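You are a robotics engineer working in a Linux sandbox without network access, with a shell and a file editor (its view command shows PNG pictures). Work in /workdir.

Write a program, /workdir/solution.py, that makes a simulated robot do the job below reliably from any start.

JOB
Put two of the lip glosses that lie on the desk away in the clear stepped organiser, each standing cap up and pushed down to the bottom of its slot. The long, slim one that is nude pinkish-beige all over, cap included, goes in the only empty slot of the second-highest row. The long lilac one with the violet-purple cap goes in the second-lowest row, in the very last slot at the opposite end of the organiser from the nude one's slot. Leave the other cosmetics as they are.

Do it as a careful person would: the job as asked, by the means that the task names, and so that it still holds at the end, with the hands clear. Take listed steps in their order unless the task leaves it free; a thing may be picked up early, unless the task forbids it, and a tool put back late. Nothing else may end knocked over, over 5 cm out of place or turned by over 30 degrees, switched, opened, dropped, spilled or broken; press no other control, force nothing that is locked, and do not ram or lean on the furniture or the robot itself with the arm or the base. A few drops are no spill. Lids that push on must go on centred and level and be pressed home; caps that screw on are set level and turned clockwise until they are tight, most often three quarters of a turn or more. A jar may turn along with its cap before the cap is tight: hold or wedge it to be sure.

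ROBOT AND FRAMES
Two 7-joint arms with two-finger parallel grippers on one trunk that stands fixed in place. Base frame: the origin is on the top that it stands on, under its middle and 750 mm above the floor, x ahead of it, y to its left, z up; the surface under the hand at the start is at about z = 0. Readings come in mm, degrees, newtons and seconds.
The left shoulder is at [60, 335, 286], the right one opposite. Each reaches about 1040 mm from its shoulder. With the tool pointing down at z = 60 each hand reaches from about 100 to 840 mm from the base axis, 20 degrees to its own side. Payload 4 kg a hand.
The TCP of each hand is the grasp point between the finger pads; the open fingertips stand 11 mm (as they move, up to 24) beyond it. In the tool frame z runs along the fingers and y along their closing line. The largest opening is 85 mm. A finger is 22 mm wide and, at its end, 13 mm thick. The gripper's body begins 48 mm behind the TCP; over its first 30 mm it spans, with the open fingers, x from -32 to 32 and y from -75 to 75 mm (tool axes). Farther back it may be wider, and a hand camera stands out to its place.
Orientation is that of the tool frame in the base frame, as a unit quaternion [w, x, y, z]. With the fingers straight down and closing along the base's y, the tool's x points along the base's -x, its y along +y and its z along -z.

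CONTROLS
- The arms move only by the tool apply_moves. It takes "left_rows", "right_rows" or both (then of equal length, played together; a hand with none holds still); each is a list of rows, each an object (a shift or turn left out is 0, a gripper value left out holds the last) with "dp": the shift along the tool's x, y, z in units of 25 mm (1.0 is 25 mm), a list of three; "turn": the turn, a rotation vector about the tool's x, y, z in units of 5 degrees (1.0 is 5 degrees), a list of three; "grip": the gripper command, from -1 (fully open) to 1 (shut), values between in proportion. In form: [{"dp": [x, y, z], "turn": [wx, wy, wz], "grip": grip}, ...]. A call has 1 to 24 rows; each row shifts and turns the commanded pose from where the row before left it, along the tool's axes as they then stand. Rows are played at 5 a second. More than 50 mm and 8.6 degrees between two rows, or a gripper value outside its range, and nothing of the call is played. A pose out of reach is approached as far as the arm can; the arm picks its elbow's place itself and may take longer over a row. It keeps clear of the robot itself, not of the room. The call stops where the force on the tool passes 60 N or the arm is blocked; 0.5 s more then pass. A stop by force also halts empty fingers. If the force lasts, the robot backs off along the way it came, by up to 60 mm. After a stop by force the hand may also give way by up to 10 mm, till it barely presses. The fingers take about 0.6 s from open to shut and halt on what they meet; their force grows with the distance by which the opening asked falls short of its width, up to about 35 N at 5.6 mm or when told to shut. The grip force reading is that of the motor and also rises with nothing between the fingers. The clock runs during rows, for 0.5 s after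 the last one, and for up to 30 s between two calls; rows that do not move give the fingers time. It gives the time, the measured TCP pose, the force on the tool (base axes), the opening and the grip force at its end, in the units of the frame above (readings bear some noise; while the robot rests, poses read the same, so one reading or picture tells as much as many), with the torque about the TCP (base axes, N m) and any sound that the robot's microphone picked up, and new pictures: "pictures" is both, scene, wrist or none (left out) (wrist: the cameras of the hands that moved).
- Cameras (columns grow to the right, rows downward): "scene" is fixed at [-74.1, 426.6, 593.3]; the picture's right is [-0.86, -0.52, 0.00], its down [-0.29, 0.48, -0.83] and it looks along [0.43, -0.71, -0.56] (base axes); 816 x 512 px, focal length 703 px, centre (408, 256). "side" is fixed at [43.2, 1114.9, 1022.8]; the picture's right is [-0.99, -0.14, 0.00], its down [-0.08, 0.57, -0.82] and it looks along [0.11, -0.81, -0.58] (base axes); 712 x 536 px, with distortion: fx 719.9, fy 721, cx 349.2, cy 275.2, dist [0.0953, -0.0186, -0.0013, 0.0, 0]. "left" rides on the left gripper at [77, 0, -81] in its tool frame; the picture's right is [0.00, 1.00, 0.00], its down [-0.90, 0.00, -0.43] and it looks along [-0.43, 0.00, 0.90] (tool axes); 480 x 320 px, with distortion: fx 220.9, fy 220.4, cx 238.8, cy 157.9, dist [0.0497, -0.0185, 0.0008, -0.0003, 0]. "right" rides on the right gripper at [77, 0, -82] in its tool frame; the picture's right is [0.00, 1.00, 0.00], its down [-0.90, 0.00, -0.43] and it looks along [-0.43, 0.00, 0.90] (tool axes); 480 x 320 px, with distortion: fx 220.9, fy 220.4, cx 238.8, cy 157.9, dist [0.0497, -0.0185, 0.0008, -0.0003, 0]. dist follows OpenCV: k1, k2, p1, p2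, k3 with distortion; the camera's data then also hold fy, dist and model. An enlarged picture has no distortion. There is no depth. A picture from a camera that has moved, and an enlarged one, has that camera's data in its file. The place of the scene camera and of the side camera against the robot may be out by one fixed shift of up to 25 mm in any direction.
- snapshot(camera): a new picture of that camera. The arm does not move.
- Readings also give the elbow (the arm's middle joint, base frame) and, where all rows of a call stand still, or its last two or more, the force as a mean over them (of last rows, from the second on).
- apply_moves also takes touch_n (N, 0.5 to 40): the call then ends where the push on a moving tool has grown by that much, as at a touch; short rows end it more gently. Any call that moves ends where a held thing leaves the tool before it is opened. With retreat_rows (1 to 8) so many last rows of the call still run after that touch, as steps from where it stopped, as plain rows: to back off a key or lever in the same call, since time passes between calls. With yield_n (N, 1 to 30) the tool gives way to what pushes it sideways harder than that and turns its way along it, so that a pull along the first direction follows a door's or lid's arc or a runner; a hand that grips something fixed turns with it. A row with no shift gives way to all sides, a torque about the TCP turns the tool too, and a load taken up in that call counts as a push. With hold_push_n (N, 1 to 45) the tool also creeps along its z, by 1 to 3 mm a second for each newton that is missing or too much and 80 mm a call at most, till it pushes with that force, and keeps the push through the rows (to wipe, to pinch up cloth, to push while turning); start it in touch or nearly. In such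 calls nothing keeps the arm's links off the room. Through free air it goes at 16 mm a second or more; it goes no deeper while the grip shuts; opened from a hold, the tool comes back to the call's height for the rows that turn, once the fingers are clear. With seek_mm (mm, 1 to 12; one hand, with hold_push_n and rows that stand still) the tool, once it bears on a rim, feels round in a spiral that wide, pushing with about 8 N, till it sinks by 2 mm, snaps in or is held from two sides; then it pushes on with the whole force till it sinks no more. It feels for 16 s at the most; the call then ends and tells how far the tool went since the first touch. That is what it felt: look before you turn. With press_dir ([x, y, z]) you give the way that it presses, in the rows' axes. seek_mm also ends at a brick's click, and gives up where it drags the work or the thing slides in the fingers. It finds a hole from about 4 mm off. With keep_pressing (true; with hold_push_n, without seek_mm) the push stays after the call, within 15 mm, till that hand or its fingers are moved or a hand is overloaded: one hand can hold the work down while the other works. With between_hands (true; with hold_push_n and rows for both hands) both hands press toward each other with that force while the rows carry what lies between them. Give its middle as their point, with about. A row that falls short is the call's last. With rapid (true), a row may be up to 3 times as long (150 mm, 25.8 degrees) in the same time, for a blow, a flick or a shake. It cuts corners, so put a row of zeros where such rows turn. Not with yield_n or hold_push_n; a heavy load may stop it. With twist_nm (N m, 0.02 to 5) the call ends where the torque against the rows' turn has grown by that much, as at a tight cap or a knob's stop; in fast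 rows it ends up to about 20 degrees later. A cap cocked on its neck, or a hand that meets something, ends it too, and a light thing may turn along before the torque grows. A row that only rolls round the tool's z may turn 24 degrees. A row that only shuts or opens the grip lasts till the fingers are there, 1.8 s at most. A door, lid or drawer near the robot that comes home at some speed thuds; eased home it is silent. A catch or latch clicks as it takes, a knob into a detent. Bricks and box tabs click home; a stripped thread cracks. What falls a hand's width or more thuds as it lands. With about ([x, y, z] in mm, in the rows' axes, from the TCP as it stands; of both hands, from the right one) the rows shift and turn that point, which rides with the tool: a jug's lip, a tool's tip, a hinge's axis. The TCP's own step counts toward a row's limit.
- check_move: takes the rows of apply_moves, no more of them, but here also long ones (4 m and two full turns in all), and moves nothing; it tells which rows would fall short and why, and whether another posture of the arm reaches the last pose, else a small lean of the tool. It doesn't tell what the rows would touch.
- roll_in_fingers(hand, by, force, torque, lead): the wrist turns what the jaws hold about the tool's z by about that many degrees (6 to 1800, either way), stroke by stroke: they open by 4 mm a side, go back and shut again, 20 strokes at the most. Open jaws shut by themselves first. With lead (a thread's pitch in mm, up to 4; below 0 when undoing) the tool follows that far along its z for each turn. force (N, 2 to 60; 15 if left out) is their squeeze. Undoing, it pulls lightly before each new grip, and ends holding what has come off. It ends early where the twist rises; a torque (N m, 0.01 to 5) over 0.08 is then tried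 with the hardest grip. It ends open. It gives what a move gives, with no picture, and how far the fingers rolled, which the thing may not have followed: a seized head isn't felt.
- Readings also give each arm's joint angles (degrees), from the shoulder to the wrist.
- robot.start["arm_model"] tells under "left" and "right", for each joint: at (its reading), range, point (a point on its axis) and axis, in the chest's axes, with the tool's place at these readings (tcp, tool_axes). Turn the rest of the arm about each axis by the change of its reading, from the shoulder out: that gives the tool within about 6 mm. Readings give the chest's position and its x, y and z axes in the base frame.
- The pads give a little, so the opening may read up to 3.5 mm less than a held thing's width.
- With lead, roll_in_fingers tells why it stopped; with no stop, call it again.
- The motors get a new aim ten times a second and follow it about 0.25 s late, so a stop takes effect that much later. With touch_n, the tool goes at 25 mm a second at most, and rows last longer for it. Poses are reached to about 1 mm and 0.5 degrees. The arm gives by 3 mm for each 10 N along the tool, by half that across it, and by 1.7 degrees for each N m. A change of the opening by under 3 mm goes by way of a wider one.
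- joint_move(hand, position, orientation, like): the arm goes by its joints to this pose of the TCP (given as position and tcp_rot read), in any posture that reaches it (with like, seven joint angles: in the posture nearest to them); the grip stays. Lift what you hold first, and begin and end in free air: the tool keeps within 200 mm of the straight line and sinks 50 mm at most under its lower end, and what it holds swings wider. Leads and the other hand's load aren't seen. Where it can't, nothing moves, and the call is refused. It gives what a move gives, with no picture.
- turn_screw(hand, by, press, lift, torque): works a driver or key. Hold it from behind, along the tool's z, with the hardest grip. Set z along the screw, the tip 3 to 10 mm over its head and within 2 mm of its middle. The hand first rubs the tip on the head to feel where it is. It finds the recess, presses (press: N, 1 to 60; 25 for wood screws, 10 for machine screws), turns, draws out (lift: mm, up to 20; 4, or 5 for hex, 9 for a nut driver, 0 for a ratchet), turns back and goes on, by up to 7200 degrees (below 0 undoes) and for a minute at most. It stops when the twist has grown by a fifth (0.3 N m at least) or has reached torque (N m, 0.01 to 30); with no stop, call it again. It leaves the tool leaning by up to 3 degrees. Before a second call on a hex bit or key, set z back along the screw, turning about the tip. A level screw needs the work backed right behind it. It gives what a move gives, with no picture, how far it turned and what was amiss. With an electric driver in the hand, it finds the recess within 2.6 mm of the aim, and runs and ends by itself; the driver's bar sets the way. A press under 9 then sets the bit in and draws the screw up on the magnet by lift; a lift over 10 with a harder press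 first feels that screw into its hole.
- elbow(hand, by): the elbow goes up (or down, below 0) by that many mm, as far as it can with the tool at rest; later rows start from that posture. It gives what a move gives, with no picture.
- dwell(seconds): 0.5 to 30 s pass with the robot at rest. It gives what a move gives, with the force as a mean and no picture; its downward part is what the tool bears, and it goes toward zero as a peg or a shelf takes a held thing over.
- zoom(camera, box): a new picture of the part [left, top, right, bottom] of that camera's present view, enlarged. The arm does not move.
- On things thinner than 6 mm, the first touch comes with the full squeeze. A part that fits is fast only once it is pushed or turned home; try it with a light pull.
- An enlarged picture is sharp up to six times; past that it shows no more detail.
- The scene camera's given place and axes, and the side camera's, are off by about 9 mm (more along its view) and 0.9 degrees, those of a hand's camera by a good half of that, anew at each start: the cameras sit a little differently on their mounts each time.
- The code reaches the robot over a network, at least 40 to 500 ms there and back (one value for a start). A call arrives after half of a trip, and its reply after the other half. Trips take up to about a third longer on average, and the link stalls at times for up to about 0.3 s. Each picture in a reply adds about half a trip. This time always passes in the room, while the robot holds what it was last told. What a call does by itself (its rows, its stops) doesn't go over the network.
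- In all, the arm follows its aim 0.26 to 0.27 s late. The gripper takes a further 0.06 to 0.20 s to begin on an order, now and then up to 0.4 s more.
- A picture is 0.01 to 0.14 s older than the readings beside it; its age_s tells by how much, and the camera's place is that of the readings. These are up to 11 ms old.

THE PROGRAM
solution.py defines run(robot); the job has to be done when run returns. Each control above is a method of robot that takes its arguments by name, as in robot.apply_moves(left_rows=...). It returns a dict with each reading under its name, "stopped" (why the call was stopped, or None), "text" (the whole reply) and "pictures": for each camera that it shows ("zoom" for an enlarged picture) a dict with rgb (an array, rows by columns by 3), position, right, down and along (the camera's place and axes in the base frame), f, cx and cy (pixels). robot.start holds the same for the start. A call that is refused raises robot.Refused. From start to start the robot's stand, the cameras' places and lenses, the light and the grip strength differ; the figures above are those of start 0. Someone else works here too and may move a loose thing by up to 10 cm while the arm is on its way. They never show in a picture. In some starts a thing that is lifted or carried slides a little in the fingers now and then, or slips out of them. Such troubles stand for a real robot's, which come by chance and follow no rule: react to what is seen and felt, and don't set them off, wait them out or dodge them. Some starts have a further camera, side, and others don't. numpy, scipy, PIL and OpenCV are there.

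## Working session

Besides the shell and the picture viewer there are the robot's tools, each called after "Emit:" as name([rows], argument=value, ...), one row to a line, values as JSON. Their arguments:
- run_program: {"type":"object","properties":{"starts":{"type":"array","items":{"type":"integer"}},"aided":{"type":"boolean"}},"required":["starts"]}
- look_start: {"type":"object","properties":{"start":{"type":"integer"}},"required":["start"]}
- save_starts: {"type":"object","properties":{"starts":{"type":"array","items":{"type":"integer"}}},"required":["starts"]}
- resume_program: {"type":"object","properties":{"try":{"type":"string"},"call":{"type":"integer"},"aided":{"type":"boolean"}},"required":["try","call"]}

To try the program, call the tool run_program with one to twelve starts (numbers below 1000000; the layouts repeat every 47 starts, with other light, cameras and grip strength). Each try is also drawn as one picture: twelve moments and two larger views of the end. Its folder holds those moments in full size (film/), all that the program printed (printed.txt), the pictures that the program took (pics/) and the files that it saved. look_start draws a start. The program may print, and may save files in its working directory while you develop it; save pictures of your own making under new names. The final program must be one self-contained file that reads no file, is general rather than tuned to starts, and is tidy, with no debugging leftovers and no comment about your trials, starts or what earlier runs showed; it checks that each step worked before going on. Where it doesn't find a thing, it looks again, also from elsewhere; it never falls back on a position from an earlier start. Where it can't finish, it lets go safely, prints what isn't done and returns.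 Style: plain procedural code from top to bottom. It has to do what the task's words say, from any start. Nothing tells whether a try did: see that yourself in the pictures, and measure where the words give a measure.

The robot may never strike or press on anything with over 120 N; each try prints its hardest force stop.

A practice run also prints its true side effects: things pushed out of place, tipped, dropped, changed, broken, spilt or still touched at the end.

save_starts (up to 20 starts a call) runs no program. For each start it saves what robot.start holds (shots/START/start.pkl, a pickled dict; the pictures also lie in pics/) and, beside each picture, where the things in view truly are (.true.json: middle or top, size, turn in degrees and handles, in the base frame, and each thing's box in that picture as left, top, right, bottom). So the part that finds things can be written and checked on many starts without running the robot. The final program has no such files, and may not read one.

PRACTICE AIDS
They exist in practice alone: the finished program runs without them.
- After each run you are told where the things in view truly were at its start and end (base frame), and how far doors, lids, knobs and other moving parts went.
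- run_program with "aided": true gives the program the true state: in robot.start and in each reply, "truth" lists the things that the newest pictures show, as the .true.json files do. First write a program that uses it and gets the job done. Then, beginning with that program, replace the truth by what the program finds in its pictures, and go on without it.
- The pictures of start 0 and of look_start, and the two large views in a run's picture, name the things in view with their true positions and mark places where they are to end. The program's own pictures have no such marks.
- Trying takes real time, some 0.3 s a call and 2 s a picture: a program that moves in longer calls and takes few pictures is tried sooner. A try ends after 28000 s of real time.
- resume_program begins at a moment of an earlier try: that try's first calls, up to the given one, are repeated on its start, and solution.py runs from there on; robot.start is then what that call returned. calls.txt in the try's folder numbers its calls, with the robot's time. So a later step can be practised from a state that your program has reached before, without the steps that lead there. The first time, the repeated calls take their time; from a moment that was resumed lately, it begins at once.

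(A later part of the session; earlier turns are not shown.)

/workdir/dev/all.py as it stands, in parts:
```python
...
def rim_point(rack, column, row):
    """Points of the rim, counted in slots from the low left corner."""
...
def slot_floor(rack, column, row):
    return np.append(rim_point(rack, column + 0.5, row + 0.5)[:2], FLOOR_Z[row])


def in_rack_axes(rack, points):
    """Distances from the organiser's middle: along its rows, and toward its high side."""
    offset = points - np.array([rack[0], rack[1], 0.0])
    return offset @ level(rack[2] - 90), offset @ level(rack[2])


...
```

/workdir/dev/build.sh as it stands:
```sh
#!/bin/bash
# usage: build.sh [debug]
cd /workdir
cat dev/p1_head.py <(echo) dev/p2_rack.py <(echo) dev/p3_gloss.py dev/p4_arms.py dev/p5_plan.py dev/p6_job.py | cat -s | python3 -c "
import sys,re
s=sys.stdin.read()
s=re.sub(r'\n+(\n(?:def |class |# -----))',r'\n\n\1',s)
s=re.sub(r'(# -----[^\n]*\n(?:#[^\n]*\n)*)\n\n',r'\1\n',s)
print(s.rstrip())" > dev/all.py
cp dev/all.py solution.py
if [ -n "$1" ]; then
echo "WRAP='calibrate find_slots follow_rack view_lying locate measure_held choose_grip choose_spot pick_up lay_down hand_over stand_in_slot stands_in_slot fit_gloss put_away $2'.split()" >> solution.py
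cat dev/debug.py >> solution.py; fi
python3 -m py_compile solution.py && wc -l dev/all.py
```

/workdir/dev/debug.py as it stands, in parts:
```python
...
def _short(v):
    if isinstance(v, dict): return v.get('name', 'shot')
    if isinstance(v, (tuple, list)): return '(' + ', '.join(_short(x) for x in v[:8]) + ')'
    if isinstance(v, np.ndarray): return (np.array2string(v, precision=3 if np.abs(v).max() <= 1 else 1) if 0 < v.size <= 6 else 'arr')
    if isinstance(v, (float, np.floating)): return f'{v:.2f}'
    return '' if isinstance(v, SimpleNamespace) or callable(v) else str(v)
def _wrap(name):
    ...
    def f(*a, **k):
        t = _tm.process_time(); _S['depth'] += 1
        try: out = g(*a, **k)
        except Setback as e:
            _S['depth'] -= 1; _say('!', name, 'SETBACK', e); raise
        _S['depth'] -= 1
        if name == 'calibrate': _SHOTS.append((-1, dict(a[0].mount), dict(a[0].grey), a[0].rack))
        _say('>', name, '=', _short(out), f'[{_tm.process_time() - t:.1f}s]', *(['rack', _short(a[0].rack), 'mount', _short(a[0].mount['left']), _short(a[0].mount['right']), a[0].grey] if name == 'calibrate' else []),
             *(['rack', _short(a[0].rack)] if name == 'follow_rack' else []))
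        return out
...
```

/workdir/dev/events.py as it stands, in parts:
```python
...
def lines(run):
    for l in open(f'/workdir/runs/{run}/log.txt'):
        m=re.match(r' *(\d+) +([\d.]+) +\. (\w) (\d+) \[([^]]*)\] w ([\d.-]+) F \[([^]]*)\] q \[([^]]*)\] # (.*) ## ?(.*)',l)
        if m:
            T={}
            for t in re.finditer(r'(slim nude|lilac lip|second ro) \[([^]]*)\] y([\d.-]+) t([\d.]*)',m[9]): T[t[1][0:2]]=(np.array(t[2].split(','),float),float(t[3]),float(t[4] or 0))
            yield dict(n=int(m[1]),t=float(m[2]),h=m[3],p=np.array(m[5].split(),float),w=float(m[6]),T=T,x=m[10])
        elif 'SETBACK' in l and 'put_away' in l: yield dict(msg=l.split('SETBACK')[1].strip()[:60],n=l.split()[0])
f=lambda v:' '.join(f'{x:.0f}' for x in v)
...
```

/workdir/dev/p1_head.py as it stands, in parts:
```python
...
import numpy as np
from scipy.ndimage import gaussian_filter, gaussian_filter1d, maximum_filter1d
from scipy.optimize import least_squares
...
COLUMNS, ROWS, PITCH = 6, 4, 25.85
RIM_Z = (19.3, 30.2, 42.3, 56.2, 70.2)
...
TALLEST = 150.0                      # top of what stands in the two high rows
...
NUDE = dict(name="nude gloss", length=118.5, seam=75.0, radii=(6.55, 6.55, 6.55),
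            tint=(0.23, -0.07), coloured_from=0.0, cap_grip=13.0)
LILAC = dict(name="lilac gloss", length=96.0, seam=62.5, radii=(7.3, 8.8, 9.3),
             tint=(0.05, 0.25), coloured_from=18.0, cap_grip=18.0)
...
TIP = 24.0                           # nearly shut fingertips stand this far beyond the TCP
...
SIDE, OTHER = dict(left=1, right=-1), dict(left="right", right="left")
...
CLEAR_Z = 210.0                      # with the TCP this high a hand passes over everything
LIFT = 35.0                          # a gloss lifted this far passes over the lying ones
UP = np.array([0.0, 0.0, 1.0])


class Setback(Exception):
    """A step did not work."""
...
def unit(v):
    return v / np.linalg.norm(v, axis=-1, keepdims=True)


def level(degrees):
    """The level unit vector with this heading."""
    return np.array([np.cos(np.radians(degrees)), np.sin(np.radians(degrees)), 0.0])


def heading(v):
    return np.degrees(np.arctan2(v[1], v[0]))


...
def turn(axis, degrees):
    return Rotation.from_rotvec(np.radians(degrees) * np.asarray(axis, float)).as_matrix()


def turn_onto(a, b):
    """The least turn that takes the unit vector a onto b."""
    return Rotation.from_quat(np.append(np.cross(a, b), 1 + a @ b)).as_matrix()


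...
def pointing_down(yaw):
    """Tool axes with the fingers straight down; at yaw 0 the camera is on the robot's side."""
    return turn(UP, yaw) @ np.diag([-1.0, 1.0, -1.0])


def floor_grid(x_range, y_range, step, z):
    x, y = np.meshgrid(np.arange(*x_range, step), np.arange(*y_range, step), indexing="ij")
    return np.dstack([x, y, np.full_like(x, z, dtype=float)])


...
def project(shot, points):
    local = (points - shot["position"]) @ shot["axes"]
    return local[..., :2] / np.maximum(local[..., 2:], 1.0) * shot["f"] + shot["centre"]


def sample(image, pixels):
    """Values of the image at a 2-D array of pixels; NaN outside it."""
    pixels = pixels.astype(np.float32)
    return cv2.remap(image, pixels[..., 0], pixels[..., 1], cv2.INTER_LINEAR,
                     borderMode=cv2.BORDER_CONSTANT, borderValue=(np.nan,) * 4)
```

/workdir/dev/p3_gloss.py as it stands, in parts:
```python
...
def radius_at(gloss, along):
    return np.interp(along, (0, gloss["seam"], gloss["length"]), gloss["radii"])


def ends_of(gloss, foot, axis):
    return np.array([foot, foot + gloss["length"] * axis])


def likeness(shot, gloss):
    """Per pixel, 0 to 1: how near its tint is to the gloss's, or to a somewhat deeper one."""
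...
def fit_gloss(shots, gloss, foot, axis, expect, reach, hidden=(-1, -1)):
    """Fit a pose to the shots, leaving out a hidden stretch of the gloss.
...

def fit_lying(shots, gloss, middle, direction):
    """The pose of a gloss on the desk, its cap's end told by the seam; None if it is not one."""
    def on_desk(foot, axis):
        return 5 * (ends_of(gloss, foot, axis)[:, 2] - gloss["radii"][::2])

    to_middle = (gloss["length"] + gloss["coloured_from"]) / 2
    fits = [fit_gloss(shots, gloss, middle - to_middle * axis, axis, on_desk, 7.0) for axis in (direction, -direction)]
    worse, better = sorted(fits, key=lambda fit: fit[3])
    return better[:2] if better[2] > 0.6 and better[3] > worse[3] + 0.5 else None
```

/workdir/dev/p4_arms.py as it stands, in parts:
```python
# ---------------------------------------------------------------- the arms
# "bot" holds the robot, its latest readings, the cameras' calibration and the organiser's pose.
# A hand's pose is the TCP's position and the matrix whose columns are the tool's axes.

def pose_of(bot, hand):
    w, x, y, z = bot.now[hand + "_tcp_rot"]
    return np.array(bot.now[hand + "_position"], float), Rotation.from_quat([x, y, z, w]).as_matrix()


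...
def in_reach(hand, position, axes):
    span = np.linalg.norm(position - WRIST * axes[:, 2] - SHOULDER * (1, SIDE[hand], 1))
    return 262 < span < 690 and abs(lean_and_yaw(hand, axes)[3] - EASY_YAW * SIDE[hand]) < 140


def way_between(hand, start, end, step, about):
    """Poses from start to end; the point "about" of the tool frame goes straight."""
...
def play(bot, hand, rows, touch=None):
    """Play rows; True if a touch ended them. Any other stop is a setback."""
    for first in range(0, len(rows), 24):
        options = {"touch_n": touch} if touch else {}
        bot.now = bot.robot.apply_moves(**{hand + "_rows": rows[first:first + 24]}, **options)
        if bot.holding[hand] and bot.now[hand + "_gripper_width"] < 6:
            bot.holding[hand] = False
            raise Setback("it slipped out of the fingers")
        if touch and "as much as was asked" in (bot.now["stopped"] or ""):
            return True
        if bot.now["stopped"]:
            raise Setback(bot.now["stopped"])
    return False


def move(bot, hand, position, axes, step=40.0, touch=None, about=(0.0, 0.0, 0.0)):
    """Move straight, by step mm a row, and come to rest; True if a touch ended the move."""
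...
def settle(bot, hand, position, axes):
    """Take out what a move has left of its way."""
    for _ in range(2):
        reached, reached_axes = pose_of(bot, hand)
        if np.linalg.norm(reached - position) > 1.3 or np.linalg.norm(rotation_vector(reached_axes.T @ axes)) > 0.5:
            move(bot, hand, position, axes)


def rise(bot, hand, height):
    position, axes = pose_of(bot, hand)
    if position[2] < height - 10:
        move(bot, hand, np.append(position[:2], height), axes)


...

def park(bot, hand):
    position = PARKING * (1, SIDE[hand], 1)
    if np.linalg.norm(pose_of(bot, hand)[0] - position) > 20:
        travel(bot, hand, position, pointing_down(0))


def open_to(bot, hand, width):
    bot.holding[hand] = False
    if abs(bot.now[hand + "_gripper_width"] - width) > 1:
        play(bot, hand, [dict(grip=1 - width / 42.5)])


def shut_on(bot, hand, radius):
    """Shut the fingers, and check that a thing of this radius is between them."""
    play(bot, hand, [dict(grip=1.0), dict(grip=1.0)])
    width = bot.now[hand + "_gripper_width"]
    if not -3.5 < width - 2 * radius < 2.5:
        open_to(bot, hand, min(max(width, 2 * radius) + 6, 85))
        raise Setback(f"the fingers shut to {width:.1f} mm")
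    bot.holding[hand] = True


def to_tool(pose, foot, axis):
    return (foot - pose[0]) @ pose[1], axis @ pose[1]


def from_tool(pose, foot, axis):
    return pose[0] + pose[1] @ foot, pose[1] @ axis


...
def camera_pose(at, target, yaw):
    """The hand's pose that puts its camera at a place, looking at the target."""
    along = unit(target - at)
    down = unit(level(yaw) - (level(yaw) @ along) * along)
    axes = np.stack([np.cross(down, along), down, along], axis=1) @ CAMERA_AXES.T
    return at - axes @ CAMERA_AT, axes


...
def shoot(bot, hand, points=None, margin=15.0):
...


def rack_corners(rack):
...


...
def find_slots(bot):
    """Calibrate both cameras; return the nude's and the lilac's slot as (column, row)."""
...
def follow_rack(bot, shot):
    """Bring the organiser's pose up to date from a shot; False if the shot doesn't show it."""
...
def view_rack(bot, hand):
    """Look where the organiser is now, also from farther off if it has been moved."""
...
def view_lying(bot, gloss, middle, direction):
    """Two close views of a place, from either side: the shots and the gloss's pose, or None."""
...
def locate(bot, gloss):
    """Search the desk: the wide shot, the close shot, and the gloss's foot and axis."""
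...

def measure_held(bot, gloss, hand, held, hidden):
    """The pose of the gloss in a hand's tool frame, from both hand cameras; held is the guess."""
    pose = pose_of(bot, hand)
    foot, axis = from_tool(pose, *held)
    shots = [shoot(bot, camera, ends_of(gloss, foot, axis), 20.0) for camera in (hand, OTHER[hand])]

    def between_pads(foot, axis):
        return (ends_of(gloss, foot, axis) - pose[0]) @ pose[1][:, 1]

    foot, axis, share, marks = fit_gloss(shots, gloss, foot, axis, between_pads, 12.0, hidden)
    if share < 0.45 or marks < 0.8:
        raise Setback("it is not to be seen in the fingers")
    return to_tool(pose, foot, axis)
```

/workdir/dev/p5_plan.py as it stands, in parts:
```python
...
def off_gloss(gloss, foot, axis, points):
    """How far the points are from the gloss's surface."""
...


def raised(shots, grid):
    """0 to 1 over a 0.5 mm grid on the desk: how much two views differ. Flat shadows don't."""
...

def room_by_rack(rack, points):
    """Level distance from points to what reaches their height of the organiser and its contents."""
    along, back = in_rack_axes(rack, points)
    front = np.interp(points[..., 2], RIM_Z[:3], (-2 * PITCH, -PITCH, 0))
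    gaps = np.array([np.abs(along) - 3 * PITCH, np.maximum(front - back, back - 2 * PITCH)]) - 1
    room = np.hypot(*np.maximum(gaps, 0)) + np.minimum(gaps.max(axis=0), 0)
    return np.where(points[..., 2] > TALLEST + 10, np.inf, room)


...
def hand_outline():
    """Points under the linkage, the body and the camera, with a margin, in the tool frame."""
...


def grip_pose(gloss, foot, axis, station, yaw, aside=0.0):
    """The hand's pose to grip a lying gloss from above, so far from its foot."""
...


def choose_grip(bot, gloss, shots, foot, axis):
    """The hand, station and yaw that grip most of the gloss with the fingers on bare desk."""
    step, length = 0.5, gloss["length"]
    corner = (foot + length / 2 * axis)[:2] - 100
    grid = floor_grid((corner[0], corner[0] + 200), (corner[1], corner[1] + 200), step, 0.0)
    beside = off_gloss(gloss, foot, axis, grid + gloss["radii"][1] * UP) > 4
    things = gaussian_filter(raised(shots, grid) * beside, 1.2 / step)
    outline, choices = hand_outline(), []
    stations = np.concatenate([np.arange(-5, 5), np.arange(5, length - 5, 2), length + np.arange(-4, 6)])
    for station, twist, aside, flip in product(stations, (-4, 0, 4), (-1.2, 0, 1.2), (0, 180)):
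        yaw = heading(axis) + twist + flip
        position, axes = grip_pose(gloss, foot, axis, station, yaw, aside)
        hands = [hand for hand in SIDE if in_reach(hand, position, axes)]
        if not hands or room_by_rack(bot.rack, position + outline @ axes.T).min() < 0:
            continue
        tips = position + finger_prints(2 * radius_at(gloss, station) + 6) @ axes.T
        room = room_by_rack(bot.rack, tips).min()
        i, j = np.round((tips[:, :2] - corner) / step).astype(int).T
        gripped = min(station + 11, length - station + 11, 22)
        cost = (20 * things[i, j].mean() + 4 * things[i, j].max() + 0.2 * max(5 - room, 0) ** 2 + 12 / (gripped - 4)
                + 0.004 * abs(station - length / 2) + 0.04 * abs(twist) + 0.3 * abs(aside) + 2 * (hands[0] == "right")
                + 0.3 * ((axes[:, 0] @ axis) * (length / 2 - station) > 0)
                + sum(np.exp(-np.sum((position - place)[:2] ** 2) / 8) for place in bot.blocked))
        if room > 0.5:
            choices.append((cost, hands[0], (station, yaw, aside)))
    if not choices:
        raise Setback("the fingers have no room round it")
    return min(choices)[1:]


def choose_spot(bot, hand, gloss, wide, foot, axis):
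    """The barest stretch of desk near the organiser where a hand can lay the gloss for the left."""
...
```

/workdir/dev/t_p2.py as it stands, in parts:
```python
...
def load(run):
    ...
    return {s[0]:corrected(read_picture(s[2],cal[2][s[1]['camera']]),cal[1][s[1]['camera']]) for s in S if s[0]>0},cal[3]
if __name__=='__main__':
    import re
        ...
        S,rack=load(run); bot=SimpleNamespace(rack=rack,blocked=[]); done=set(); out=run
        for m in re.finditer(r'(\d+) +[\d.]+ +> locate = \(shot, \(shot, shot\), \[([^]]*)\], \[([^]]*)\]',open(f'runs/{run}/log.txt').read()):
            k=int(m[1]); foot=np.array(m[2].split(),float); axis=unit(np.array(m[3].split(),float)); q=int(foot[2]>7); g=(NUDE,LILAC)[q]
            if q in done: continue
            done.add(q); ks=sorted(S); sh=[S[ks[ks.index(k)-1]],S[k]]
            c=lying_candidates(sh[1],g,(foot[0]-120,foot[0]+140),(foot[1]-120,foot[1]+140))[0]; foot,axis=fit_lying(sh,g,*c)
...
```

View /workdir/pics/m.png

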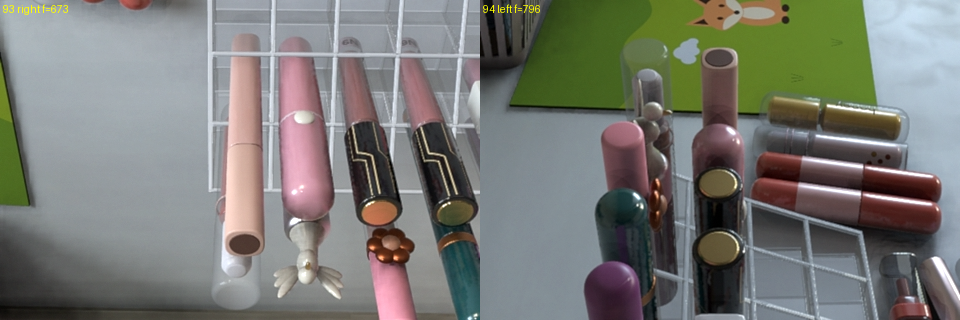

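```bash
cd /workdir; python3 - <<'E'
s=open('dev/p1_head.py').read()
s=s.replace("import gaussian_filter, gaussian_filter1d, maximum_filter1d","import distance_transform_edt, gaussian_filter, gaussian_filter1d, maximum_filter1d")
s=s.replace("UP = np.array([0.0, 0.0, 1.0])\n","UP = np.array([0.0, 0.0, 1.0])\nATTEMPTS = 10                        # for each gloss\n")
open('dev/p1_head.py','w').write(s)

s=open('dev/p3_gloss.py').read()
old=s[s.index("def fit_lying("):]
s=s.replace(old,'''def fit_lying(shots, gloss, middle, direction):
    """The pose of a gloss on the desk or on other things, its cap's end told by the marks; or None."""
    def heights(foot, axis):
        return ends_of(gloss, foot, axis)[:, 2] - gloss["radii"][::2]

    to_middle = (gloss["length"] + gloss["coloured_from"]) / 2
    fits = [fit_gloss(shots, gloss, middle - to_middle * axis, axis, lambda *pose: heights(*pose) / 20, 11.0)
            for axis in (direction, -direction)]
    worse, better = sorted(fits, key=lambda fit: fit[3])
    if better[2] < 0.6 or better[3] < worse[3] + 0.5:
        return None
    if heights(*better[:2]).max() < 4:
        better = fit_gloss(shots, gloss, *better[:2], lambda *pose: 5 * heights(*pose), 5.0)
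    return better[:2]


def fit_standing(shots, gloss, rack, slots):
    """The pose of the gloss if it stands or leans in one of these slots, else None."""
    leans = floor_grid((-0.6, 0.61), (-0.6, 0.61), 0.06, 1.0).reshape(-1, 3)
    axes = np.tile(unit(leans), (len(slots), 1))
    feet = np.repeat([slot_floor(rack, *slot) for slot in slots], len(leans), axis=0) + 14 * (UP - axes)
    points = feet[:, None] + np.arange(30, gloss["length"] - 3, 5.0)[:, None] * axes[:, None]
    like = [np.nan_to_num(sample(cv2.GaussianBlur(likeness(shot, gloss), (0, 0), 4), project(shot, points)))
            for shot in shots]
    best = np.min(like, axis=0).mean(axis=1).argmax()
    foot, axis, share, marks = fit_gloss(shots, gloss, feet[best], axes[best],
                                         lambda foot, axis: (foot - feet[best]) / 10, 10.0, (0, 20))
    return (foot, axis) if share > 0.55 and marks > 1.2 and np.linalg.norm(foot - feet[best]) < 16 else None
''')
open('dev/p3_gloss.py','w').write(s)

s=open('dev/p4_arms.py').read()
s=s.replace('''# "bot" holds the robot, its latest readings, the cameras' calibration and the organiser's pose.
''','''# "bot" keeps the robot, its latest readings, the cameras' calibration, the organiser's pose,
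# the open spot of desk, the grips that were blocked, and the gloss's pose in the hand that has it.
''')
old=s[s.index("        if bot.holding[hand] and bot.now"):s.index('        if touch and "as much')]
s=s.replace(old,'''        for holder in list(bot.held):
            if bot.now[holder + "_gripper_width"] < 6:
                del bot.held[holder]
                raise Setback("it slipped out of the fingers")
''')
old=s[s.index("def rise("):s.index("def park(")]
s=s.replace(old,'''def withdraw(bot, hand):
    """Draw an empty hand back along its fingers, then up above everything."""
    position, axes = pose_of(bot, hand)
    if position[2] < CLEAR_Z - 10:
        position = position - 50 * axes[:, 2]
        move(bot, hand, position, axes, 12.0)
    if position[2] < CLEAR_Z - 10:
        move(bot, hand, np.append(position[:2], CLEAR_Z), axes)


def travel(bot, hand, position, axes):
    """Take an empty hand over everything to a pose, or to the place above it if it is low."""
    withdraw(bot, hand)
    move(bot, hand, np.append(position[:2], max(position[2], CLEAR_Z)), axes)


''')
s=s.replace("    bot.holding[hand] = False\n    if abs(","    bot.held.pop(hand, None)\n    if abs(")
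old=s[s.index("def shut_on("):s.index("def to_tool(")]
s=s.replace(old,'''def shut_on(bot, hand, radius, held):
    """Shut the fingers, check that they hold a thing of this radius, and note its pose in them."""
    play(bot, hand, [dict(grip=1.0), dict(grip=1.0)])
    width = bot.now[hand + "_gripper_width"]
    if not -3.5 < width - 2 * radius < 3.0:
        open_to(bot, hand, min(max(width, 2 * radius) + 6, 85))
        raise Setback(f"the fingers shut to {width:.1f} mm")
    bot.held[hand] = held


''')
old=s[s.index("def measure_held("):]
s=s.replace(old,'''def view_standing(bot, gloss, slot):
    """Two views of the organiser from its low side: the gloss's pose if it is in a slot, else None."""
    view_rack(bot, "right")
    open_to(bot, "right", 85)
    middle, shots = np.append(bot.rack[:2], 60.0), []
    corners = rim_point(bot.rack, [0, 0, COLUMNS, COLUMNS], [0, 3, 0, 3])
    for angle in bot.rack[2] + np.array([25.0, -25.0]):
        travel(bot, "right", *camera_pose(middle - 190 * level(angle) + 205 * UP, middle, angle))
        shots.append(shoot(bot, "right", np.concatenate([corners, corners + 80 * UP])))
    return fit_standing(shots, gloss, bot.rack, list({slot, *product(range(COLUMNS), (0, 1))}))


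def measure_held(bot, gloss, hand, hidden):
    """Bring the pose of the gloss in a hand up to date, from both hand cameras."""
    pose = pose_of(bot, hand)
    foot, axis = from_tool(pose, *bot.held[hand])
    shots = [shoot(bot, camera, ends_of(gloss, foot, axis), 20.0) for camera in (hand, OTHER[hand])]

    def between_pads(foot, axis):
        return (ends_of(gloss, foot, axis) - pose[0]) @ pose[1][:, 1]

    foot, axis, share, marks = fit_gloss(shots, gloss, foot, axis, between_pads, 13.0, hidden)
    if share < 0.45 or marks < 0.8:
        raise Setback("it is not to be seen in the fingers")
    bot.held[hand] = to_tool(pose, foot, axis)
''')
open('dev/p4_arms.py','w').write(s)

s=open('dev/p5_plan.py').read()
old=s[s.index("    beside = off_gloss("):s.index("    outline, choices")]
s=s.replace(old,'''    things = (raised(shots, grid) > 0.5) & (off_gloss(gloss, foot * (1, 1, 0), axis * (1, 1, 0), grid) > 3)
    depth = step * (distance_transform_edt(things) - distance_transform_edt(~things))
''')
old=s[s.index("        cost = (20 * things"):s.index("        if room > 0.5:")]
s=s.replace(old,'''        cost = (12 * things[i, j].mean() + np.interp(depth[i, j].max(), (-3, 1.5, 5), (0, 0.6, 4))
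                + 0.2 * max(5 - room, 0) ** 2 + 14 / (gripped - 4) + 0.008 * abs(station - length / 2)
                + 0.04 * abs(twist) + 0.2 * abs(aside) + 2 * (hands[0] == "right")
                + 0.3 * ((axes[:, 0] @ axis) * (length / 2 - station) > 0)
                + sum(3 * np.exp(-np.sum((position - place)[:2] ** 2) / 25) for place in bot.blocked))
''')
s+='''

def choose_route(bot, hand, gloss, end):
    """Poses that take a held gloss to the end pose past the organiser: straight, by a corner or over it."""
    foot, axis = bot.held[hand]
    line = foot + np.linspace(0, gloss["length"], 13)[:, None] * axis
    points, start = np.concatenate([line, hand_outline()]), pose_of(bot, hand)

    def room(position, axes):
        return room_by_rack(bot.rack, position + points @ axes.T).min()

    def aloft(position, axes):
        return position + max(TALLEST + 25 - (position + points @ axes.T)[:, 2].min(), 0) * UP, axes

    corners = [(np.where(keep, start[0], end[0]), start[1]) for keep in ((1, 0, 1), (0, 1, 1))]
    for route in ([end], [corners[0], end], [corners[1], end]):
        way = [pose for a, b in zip([start] + route, route) for pose in way_between(hand, a, b, 10.0, line[6])]
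        if all(room(*pose) >= min(room(*start) - 1, room(*end) - 1, 15) for pose in way) and in_reach(hand, *route[0]):
            return route
    return [aloft(*start), aloft(*end), end]
'''
open('dev/p5_plan.py','w').write(s)
E
cat > dev/p6_job.py <<'E'


# ---------------------------------------------------------------- the steps

def middle_in_hand(bot, hand, gloss):
    return ends_of(gloss, *bot.held[hand]).mean(axis=0)


def carry(bot, hand, gloss, position, axes, touch=None):
    for pose in choose_route(bot, hand, gloss, (position, axes)):
        if move(bot, hand, *pose, 25.0, touch, middle_in_hand(bot, hand, gloss)):
            raise Setback("it met something on its way")


def pick_up(bot, hand, gloss, foot, axis, station, yaw, aside=0.0):
    """Grip a lying gloss from above and lift it over the other lying things."""
    position, axes = grip_pose(gloss, foot, axis, station, yaw, aside)
    radius, known = radius_at(gloss, station), ends_of(gloss, foot, axis)
    park(bot, OTHER[hand])
    travel(bot, hand, position, axes)
    open_to(bot, hand, 2 * radius + 6)
    if move(bot, hand, position + 45 * UP, axes, 25.0, touch=3):
        raise Setback("the hand met something on its way down")
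    settle(bot, hand, position + 45 * UP, axes)

    seen = fit_gloss([shoot(bot, hand, known)], gloss, foot, axis,
                     lambda *pose: 5 * (ends_of(gloss, *pose) - known)[:, 2], 7.0)
    if seen[2] < 0.4 or np.linalg.norm(ends_of(gloss, *seen[:2]) - known, axis=1).max() > 5:
        raise Setback("it no longer lies where it was seen")

    for height in (24, 12, 0):
        touched = move(bot, hand, position + height * UP, axes, 3.0, touch=min(3 + 2 * len(bot.blocked), 9))
        if touched and pose_of(bot, hand)[0][2] > position[2] + radius - 4:
            bot.blocked.append(position)
            raise Setback("a finger came down on something")
    pose = pose_of(bot, hand)
    gripped, held_axis = (vector * (1, 0, 1) for vector in to_tool(pose, foot + station * axis, axis))
    shut_on(bot, hand, radius, (gripped - station * unit(held_axis), unit(held_axis)))
    move(bot, hand, pose[0] + LIFT * UP, axes, 10.0)


def lay_down(bot, hand, gloss):
    """Lay the held gloss on the open spot: cap away from the robot, or aslant if held end on."""
    foot, axis = bot.held[hand]
    laid = turn(level(0), 60) @ pointing_down(-90) if abs(axis[2]) > 0.9 else pointing_down(180 * (axis[0] > 0))
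    middle = middle_in_hand(bot, hand, gloss)
    position, axes = pose_of(bot, hand)
    above = bot.spot + (position + axes @ middle)[2] * UP
    for turned in (axes, laid):
        carry(bot, hand, gloss, above - turned @ middle, turned)
    lowest = min((ends_of(gloss, foot, axis) @ laid[2] - gloss["radii"][::2]).min(), -TIP - 1.5)
    move(bot, hand, np.append((above - laid @ middle)[:2], 0.5 - lowest), laid, 4.0, touch=5)
    open_to(bot, hand, 2 * gloss["radii"][2] + 12)


def end_on_pose(gloss, foot, axis, back):
    """The right hand's pose that has the cap end on between its fingers, or so far short of it."""
    axes = turn_onto(-UP, -axis) @ pointing_down(0)
    return foot + (gloss["length"] - gloss["cap_grip"] + TIP + back) * axis, axes


def take_cap(bot, gloss, foot, axis):
    """Slide the right hand's open fingers over the cap and shut them."""
    for back, step in ((gloss["cap_grip"] + 12, 10.0), (0, 3.0)):
        if move(bot, "right", *end_on_pose(gloss, foot, axis, back), step, touch=2.5):
            raise Setback("the right hand met something before its fingers were round the cap")
        settle(bot, "right", *end_on_pose(gloss, foot, axis, back))
    shut_on(bot, "right", gloss["radii"][2], (np.array([0.0, 0.0, gloss["length"] - gloss["cap_grip"] + TIP]), -UP))


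def take_from_desk(bot, gloss):
    """Bring the gloss out to open desk, pick it up by its body, and pass it to the right hand."""
    wide, close, foot, axis = locate(bot, gloss)
    hand, grip = choose_grip(bot, gloss, close, foot, axis)
    bot.spot = choose_spot(bot, hand, gloss, wide, foot, axis)
    if axis[0] < 0.9 or np.linalg.norm(ends_of(gloss, foot, axis).mean(axis=0) - bot.spot) > 30:
        pick_up(bot, hand, gloss, foot, axis, *grip)
        lay_down(bot, hand, gloss)
        park(bot, "right")
        found = view_lying(bot, gloss, bot.spot, level(0))
        if not found or found[2][0] < 0.7:
            raise Setback("it does not lie where it was laid")
        _, foot, axis = found
    station = gloss["length"] - 65
    pick_up(bot, "left", gloss, foot, axis, station, heading(axis) + 180)

    offer = turn(level(0), -45) @ pointing_down(90)
    carry(bot, "left", gloss, bot.spot + 110 * UP - offer @ middle_in_hand(bot, "left", gloss), offer)
    foot, axis = from_tool(pose_of(bot, "left"), *bot.held["left"])
    travel(bot, "right", *end_on_pose(gloss, foot, axis, 140))
    open_to(bot, "right", 2 * gloss["radii"][2] + 16)
    move(bot, "right", *end_on_pose(gloss, foot, axis, 60), 25.0)
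    measure_held(bot, gloss, "left", (station - 30, station + 14))
    take_cap(bot, gloss, *from_tool(pose_of(bot, "left"), *bot.held["left"]))
    open_to(bot, "left", 2 * gloss["radii"][2] + 16)
    position, axes = pose_of(bot, "left")
    move(bot, "left", position - 120 * axes[:, 2], axes, 20.0)


def take_from_slot(bot, gloss, foot, axis):
    """Draw a gloss that stands badly, or in a wrong slot, out by its cap."""
    travel(bot, "right", *end_on_pose(gloss, foot, axis, 60))
    open_to(bot, "right", 2 * gloss["radii"][2] + 8)
    take_cap(bot, gloss, foot, axis)
    move(bot, "right", *end_on_pose(gloss, foot, axis, (RIM_Z[3] + 10 - foot[2]) / axis[2]), 6.0)


def upright_pose(bot, foot):
    """The right hand's pose that holds its gloss upright with the foot at a point."""
    held_foot, held_axis = bot.held["right"]
    axes = pointing_down(bot.rack[2])
    axes = turn_onto(axes @ held_axis, UP) @ axes
    return foot - axes @ held_foot, axes


def bring_before_slot(bot, gloss, column, height):
    """Carry the gloss upright along the organiser's low rows to the slot's column."""
    along = in_rack_axes(bot.rack, pose_of(bot, "right")[0])[0] / PITCH + COLUMNS / 2
    for place, touch in ((np.clip(along, -2.5, COLUMNS + 2.5), None), (column + 0.5, 3)):
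        carry(bot, "right", gloss, *upright_pose(bot, np.append(rim_point(bot.rack, place, 1.0)[:2], height)), touch)
        if not follow_rack(bot, shoot(bot, "right", rack_corners(bot.rack), 20.0)):
            raise Setback("the organiser is not where it was")
    middle = ends_of(gloss, *from_tool(pose_of(bot, "right"), *bot.held["right"])).mean(axis=0)
    travel(bot, "left", *camera_pose(middle + (0, 215, 180), middle, 90))
    open_to(bot, "left", 85)


def stand_in_slot(bot, gloss, slot):
    """Lower the gloss into its slot until it presses on the bottom, and let go."""
    column, row = slot
    height = RIM_Z[row + 1] + 12
    for _ in range(3):
        bring_before_slot(bot, gloss, column, height)
        measure_held(bot, gloss, "right", (gloss["length"] - gloss["cap_grip"] - 8, gloss["length"]))
        floor = slot_floor(bot.rack, column, row)
        above = upright_pose(bot, np.append(floor[:2], height))
        if move(bot, "right", *above, 5.0, touch=2.5):
            continue
        settle(bot, "right", *above)
        for depth, step in ((RIM_Z[row] - floor[2] - 8, 3.0), (6, 3.0), (-8, 1.0)):
            if move(bot, "right", *upright_pose(bot, floor + depth * UP), step, touch=2.5):
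                if from_tool(pose_of(bot, "right"), *bot.held["right"])[0][2] < floor[2] + 8:
                    open_to(bot, "right", 2 * gloss["radii"][2] + 7)
                    return
                break
        move(bot, "right", *above, 10.0)
    raise Setback("it would not go down into its slot")


def seated(bot, foot, axis, slot):
    """Whether a pose is upright on the bottom of the slot."""
    offset = foot - slot_floor(bot.rack, *slot)
    return np.linalg.norm(offset[:2]) < 11 and offset[2] < 4 and axis[2] > np.cos(np.radians(10))


def let_go(bot, gloss):
    """After a setback: draw back the empty hands and lay down what is still held."""
    if len(bot.held) == 2:
        open_to(bot, "right", 2 * gloss["radii"][2] + 16)
    for hand in SIDE:
        if hand not in bot.held:
            if bot.now[hand + "_gripper_width"] < 6:
                open_to(bot, hand, 2 * gloss["radii"][2] + 6)
            withdraw(bot, hand)
    for hand in list(bot.held):
        park(bot, OTHER[hand])
        lay_down(bot, hand, gloss)


def put_away(bot, gloss, slot):
    """Work on one gloss until it is seen seated in its slot; False if that does not come about."""
    bot.blocked = []
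    for attempt in range(ATTEMPTS + 1):
        try:
            let_go(bot, gloss)
            standing = view_standing(bot, gloss, slot) if attempt else view_rack(bot, "left")
            if standing and seated(bot, *standing, slot):
                return True
            if attempt == ATTEMPTS:
                break
            if standing:
                take_from_slot(bot, gloss, *standing)
            else:
                take_from_desk(bot, gloss)
            stand_in_slot(bot, gloss, slot)
        except Setback as setback:
            print(f"{gloss['name']}: {setback}")
    return False


def run(robot):
    bot = SimpleNamespace(robot=robot, now=robot.start, rack=None, spot=None, blocked=[], held={},
                          mount=dict(left=np.zeros(6), right=np.zeros(6)), grey=dict(left=(0, 0), right=(0, 0)))
    slots = find_slots(bot)
    for gloss, slot in zip((NUDE, LILAC), slots):
        if not put_away(bot, gloss, slot):
            print(f"Not done: the {gloss['name']} is not in its slot.")
    for hand in SIDE:
        park(bot, hand)
E
sed -i "s/pick_up lay_down hand_over stand_in_slot stands_in_slot fit_gloss put_away/pick_up lay_down take_from_desk take_from_slot stand_in_slot view_standing seated fit_gloss put_away/" dev/build.sh
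python3 - <<'E'
s=open('/workdir/dev/events.py').read()
s=s.replace("elif 'SETBACK' in l and 'put_away' in l:","elif 'SETBACK' in l and re.search('! (take_from|stand_in|view_standing)',l) or 'Error' in l and (l:='0 SETBACK'+l):")
open('/workdir/dev/events.py','w').write(s)
s=open('/workdir/dev/debug.py').read()
s=s.replace("*(['rack', _short(a[0].rack)] if name == 'follow_rack' else []))","*(['rack', _short(a[0].rack)] if name == 'follow_rack' else []), *([_short(list(a[0].held.values()))] if name in ('measure_held', 'pick_up') else []))")
open('/workdir/dev/debug.py','w').write(s)
s=open('/workdir/dev/t_p2.py').read()
s=s.replace("            if q in done: continue\n","            if q in done: continue\n")
open('/workdir/dev/t_p2.py','w').write(s)
E
dev/build.sh debug; python3 dev/t_p2.py 009_start{1,2,3,4,5,6}
```

```text
1054 dev/all.py
009_start1 | left -3.0 -4.0 0
009_start2 | left -3.0 -4.0 0
009_start3 | left -3.0 -4.0 0 | left 95.0 0.0 1.2
009_start4 | left -3.0 -4.0 0 | left 11.0 0.0 -1.2
009_start5 | left -3.0 -4.0 0 | left 95.0 176.0 0
009_start6 | left -2.0 -4.0 0 | left 98.0 4.0 1.2
```

```bash
cd /workdir; cat > dev/t_p3.py <<'E'
exec(open('dev/t_p2.py').read().split("if __name__")[0])
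import re
W=Image.new('RGB',(1440,480))
for n,run in enumerate(sys.argv[1:]):
    S,rack=load(run); g=LILAC
    m=[m for m in re.finditer(r'(\d+) +[\d.]+ +> locate = \(shot, \(shot, shot\), \[([^]]*)\], \[([^]]*)\]',open(f'runs/{run}/log.txt').read()) if float(m[2].split()[2])>7][0]
    k=int(m[1]); foot=np.array(m[2].split(),float); axis=unit(np.array(m[3].split(),float)); ks=sorted(S); sh=[S[ks[ks.index(k)-1]],S[k]]
    a=level(heading(axis)); c=level(heading(axis)-90)
    G0=floor_grid((-40,40),(-30,130),.5,0); G=foot*(1,1,0)+G0[...,:1]*c+G0[...,1:2]*a
    r=raised(sh,G); l=[np.nan_to_num(np.exp(sample(s['light'],project(s,G+9*UP)))) for s in sh]; l=[x*130/np.median(x) for x in l]
    im=np.concatenate([np.dstack([l[0],l[1],l[1]]),np.dstack([r*255]*3)]).clip(0,255)
    for y in (80-int(2*(7.7+3)),80-int(2*(7.7+16)),80+int(2*(7.7+3)),80+int(2*(7.7+16))): im[y,::4]=(0,255,0); im[y+160,::4]=(0,255,0)
    im[:,60:260:20][::4]=(255,255,0)
    W.paste(Image.fromarray(im.astype(np.uint8)).resize((480,480)),(n*480,0))
W.save('pics/m.png')
E
python3 dev/t_p3.py 009_start3 009_start5 009_start6
```

```text
(no output)
```

View /workdir/pics/m.png

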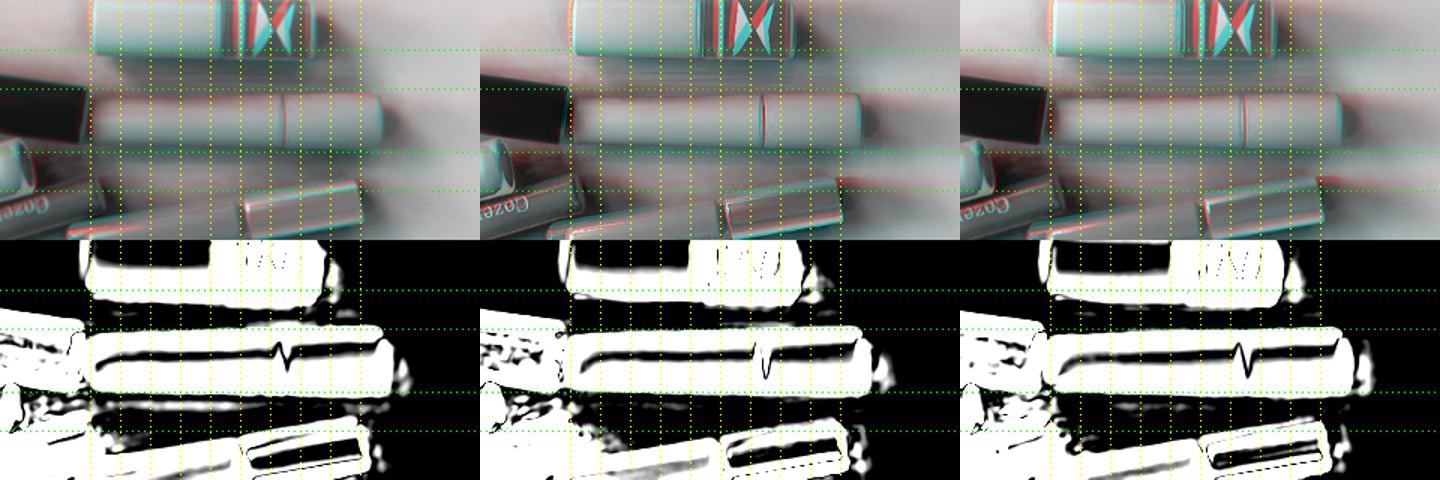

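```bash
cd /workdir; python3 - <<'E'
s=open('dev/p5_plan.py').read()
old=s[s.index("    things = (raised("):s.index("    outline, choices")]
s=s.replace(old,"    depth = depth_in_things(shots, grid, gloss, foot, axis)\n")
s=s.replace('''def room_by_rack(''','''def depth_in_things(shots, grid, gloss, foot, axis):
    """Over a 0.5 mm grid on the desk: how far inside the gloss's neighbours; below 0 outside them."""
    things = (raised(shots, grid) > 0.5) & (off_gloss(gloss, foot * (1, 1, 0), unit(axis * (1, 1, 0)), grid) > 4)
    things = distance_transform_edt(binary_fill_holes(distance_transform_edt(~things) < 4)) > 4
    return (distance_transform_edt(things) - distance_transform_edt(~things)) / 2 - 2.5    # parallax widens them


def room_by_rack(''')
s=s.replace("(12 * things[i, j].mean() + np.interp(depth[i, j].max(), (-3, 1.5, 5), (0, 0.6, 4))","(12 * (depth[i, j] > 0).mean() + np.interp(depth[i, j].max(), (-4, 0.5, 4), (0, 0.8, 4))")
s=s.replace("(-1.2, 0, 1.2)","(-1.8, 0, 1.8)").replace("0.2 * abs(aside)","0.25 * abs(aside)")
open('dev/p5_plan.py','w').write(s)
s=open('dev/p1_head.py').read()
s=s.replace("from scipy.ndimage import distance_transform_edt, gaussian_filter, gaussian_filter1d, maximum_filter1d","from scipy.ndimage import (binary_fill_holes, distance_transform_edt, gaussian_filter, gaussian_filter1d,\n                           maximum_filter1d)")
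open('dev/p1_head.py','w').write(s)
E
dev/build.sh debug; python3 dev/t_p2.py 009_start{1,2,3,4,5,6}
```

```text
1061 dev/all.py
009_start1 | left -3.0 -4.0 0
009_start2 | left -3.0 -4.0 0
009_start3 | left -3.0 -4.0 0 | left 11.0 0.0 -1.8
009_start4 | left -3.0 -4.0 0 | left 23.0 0.0 -1.8
009_start5 | left -3.0 -4.0 0 | left 15.0 -4.0 -1.8
009_start6 | left -3.0 -4.0 0 | left 13.0 0.0 -1.8
```

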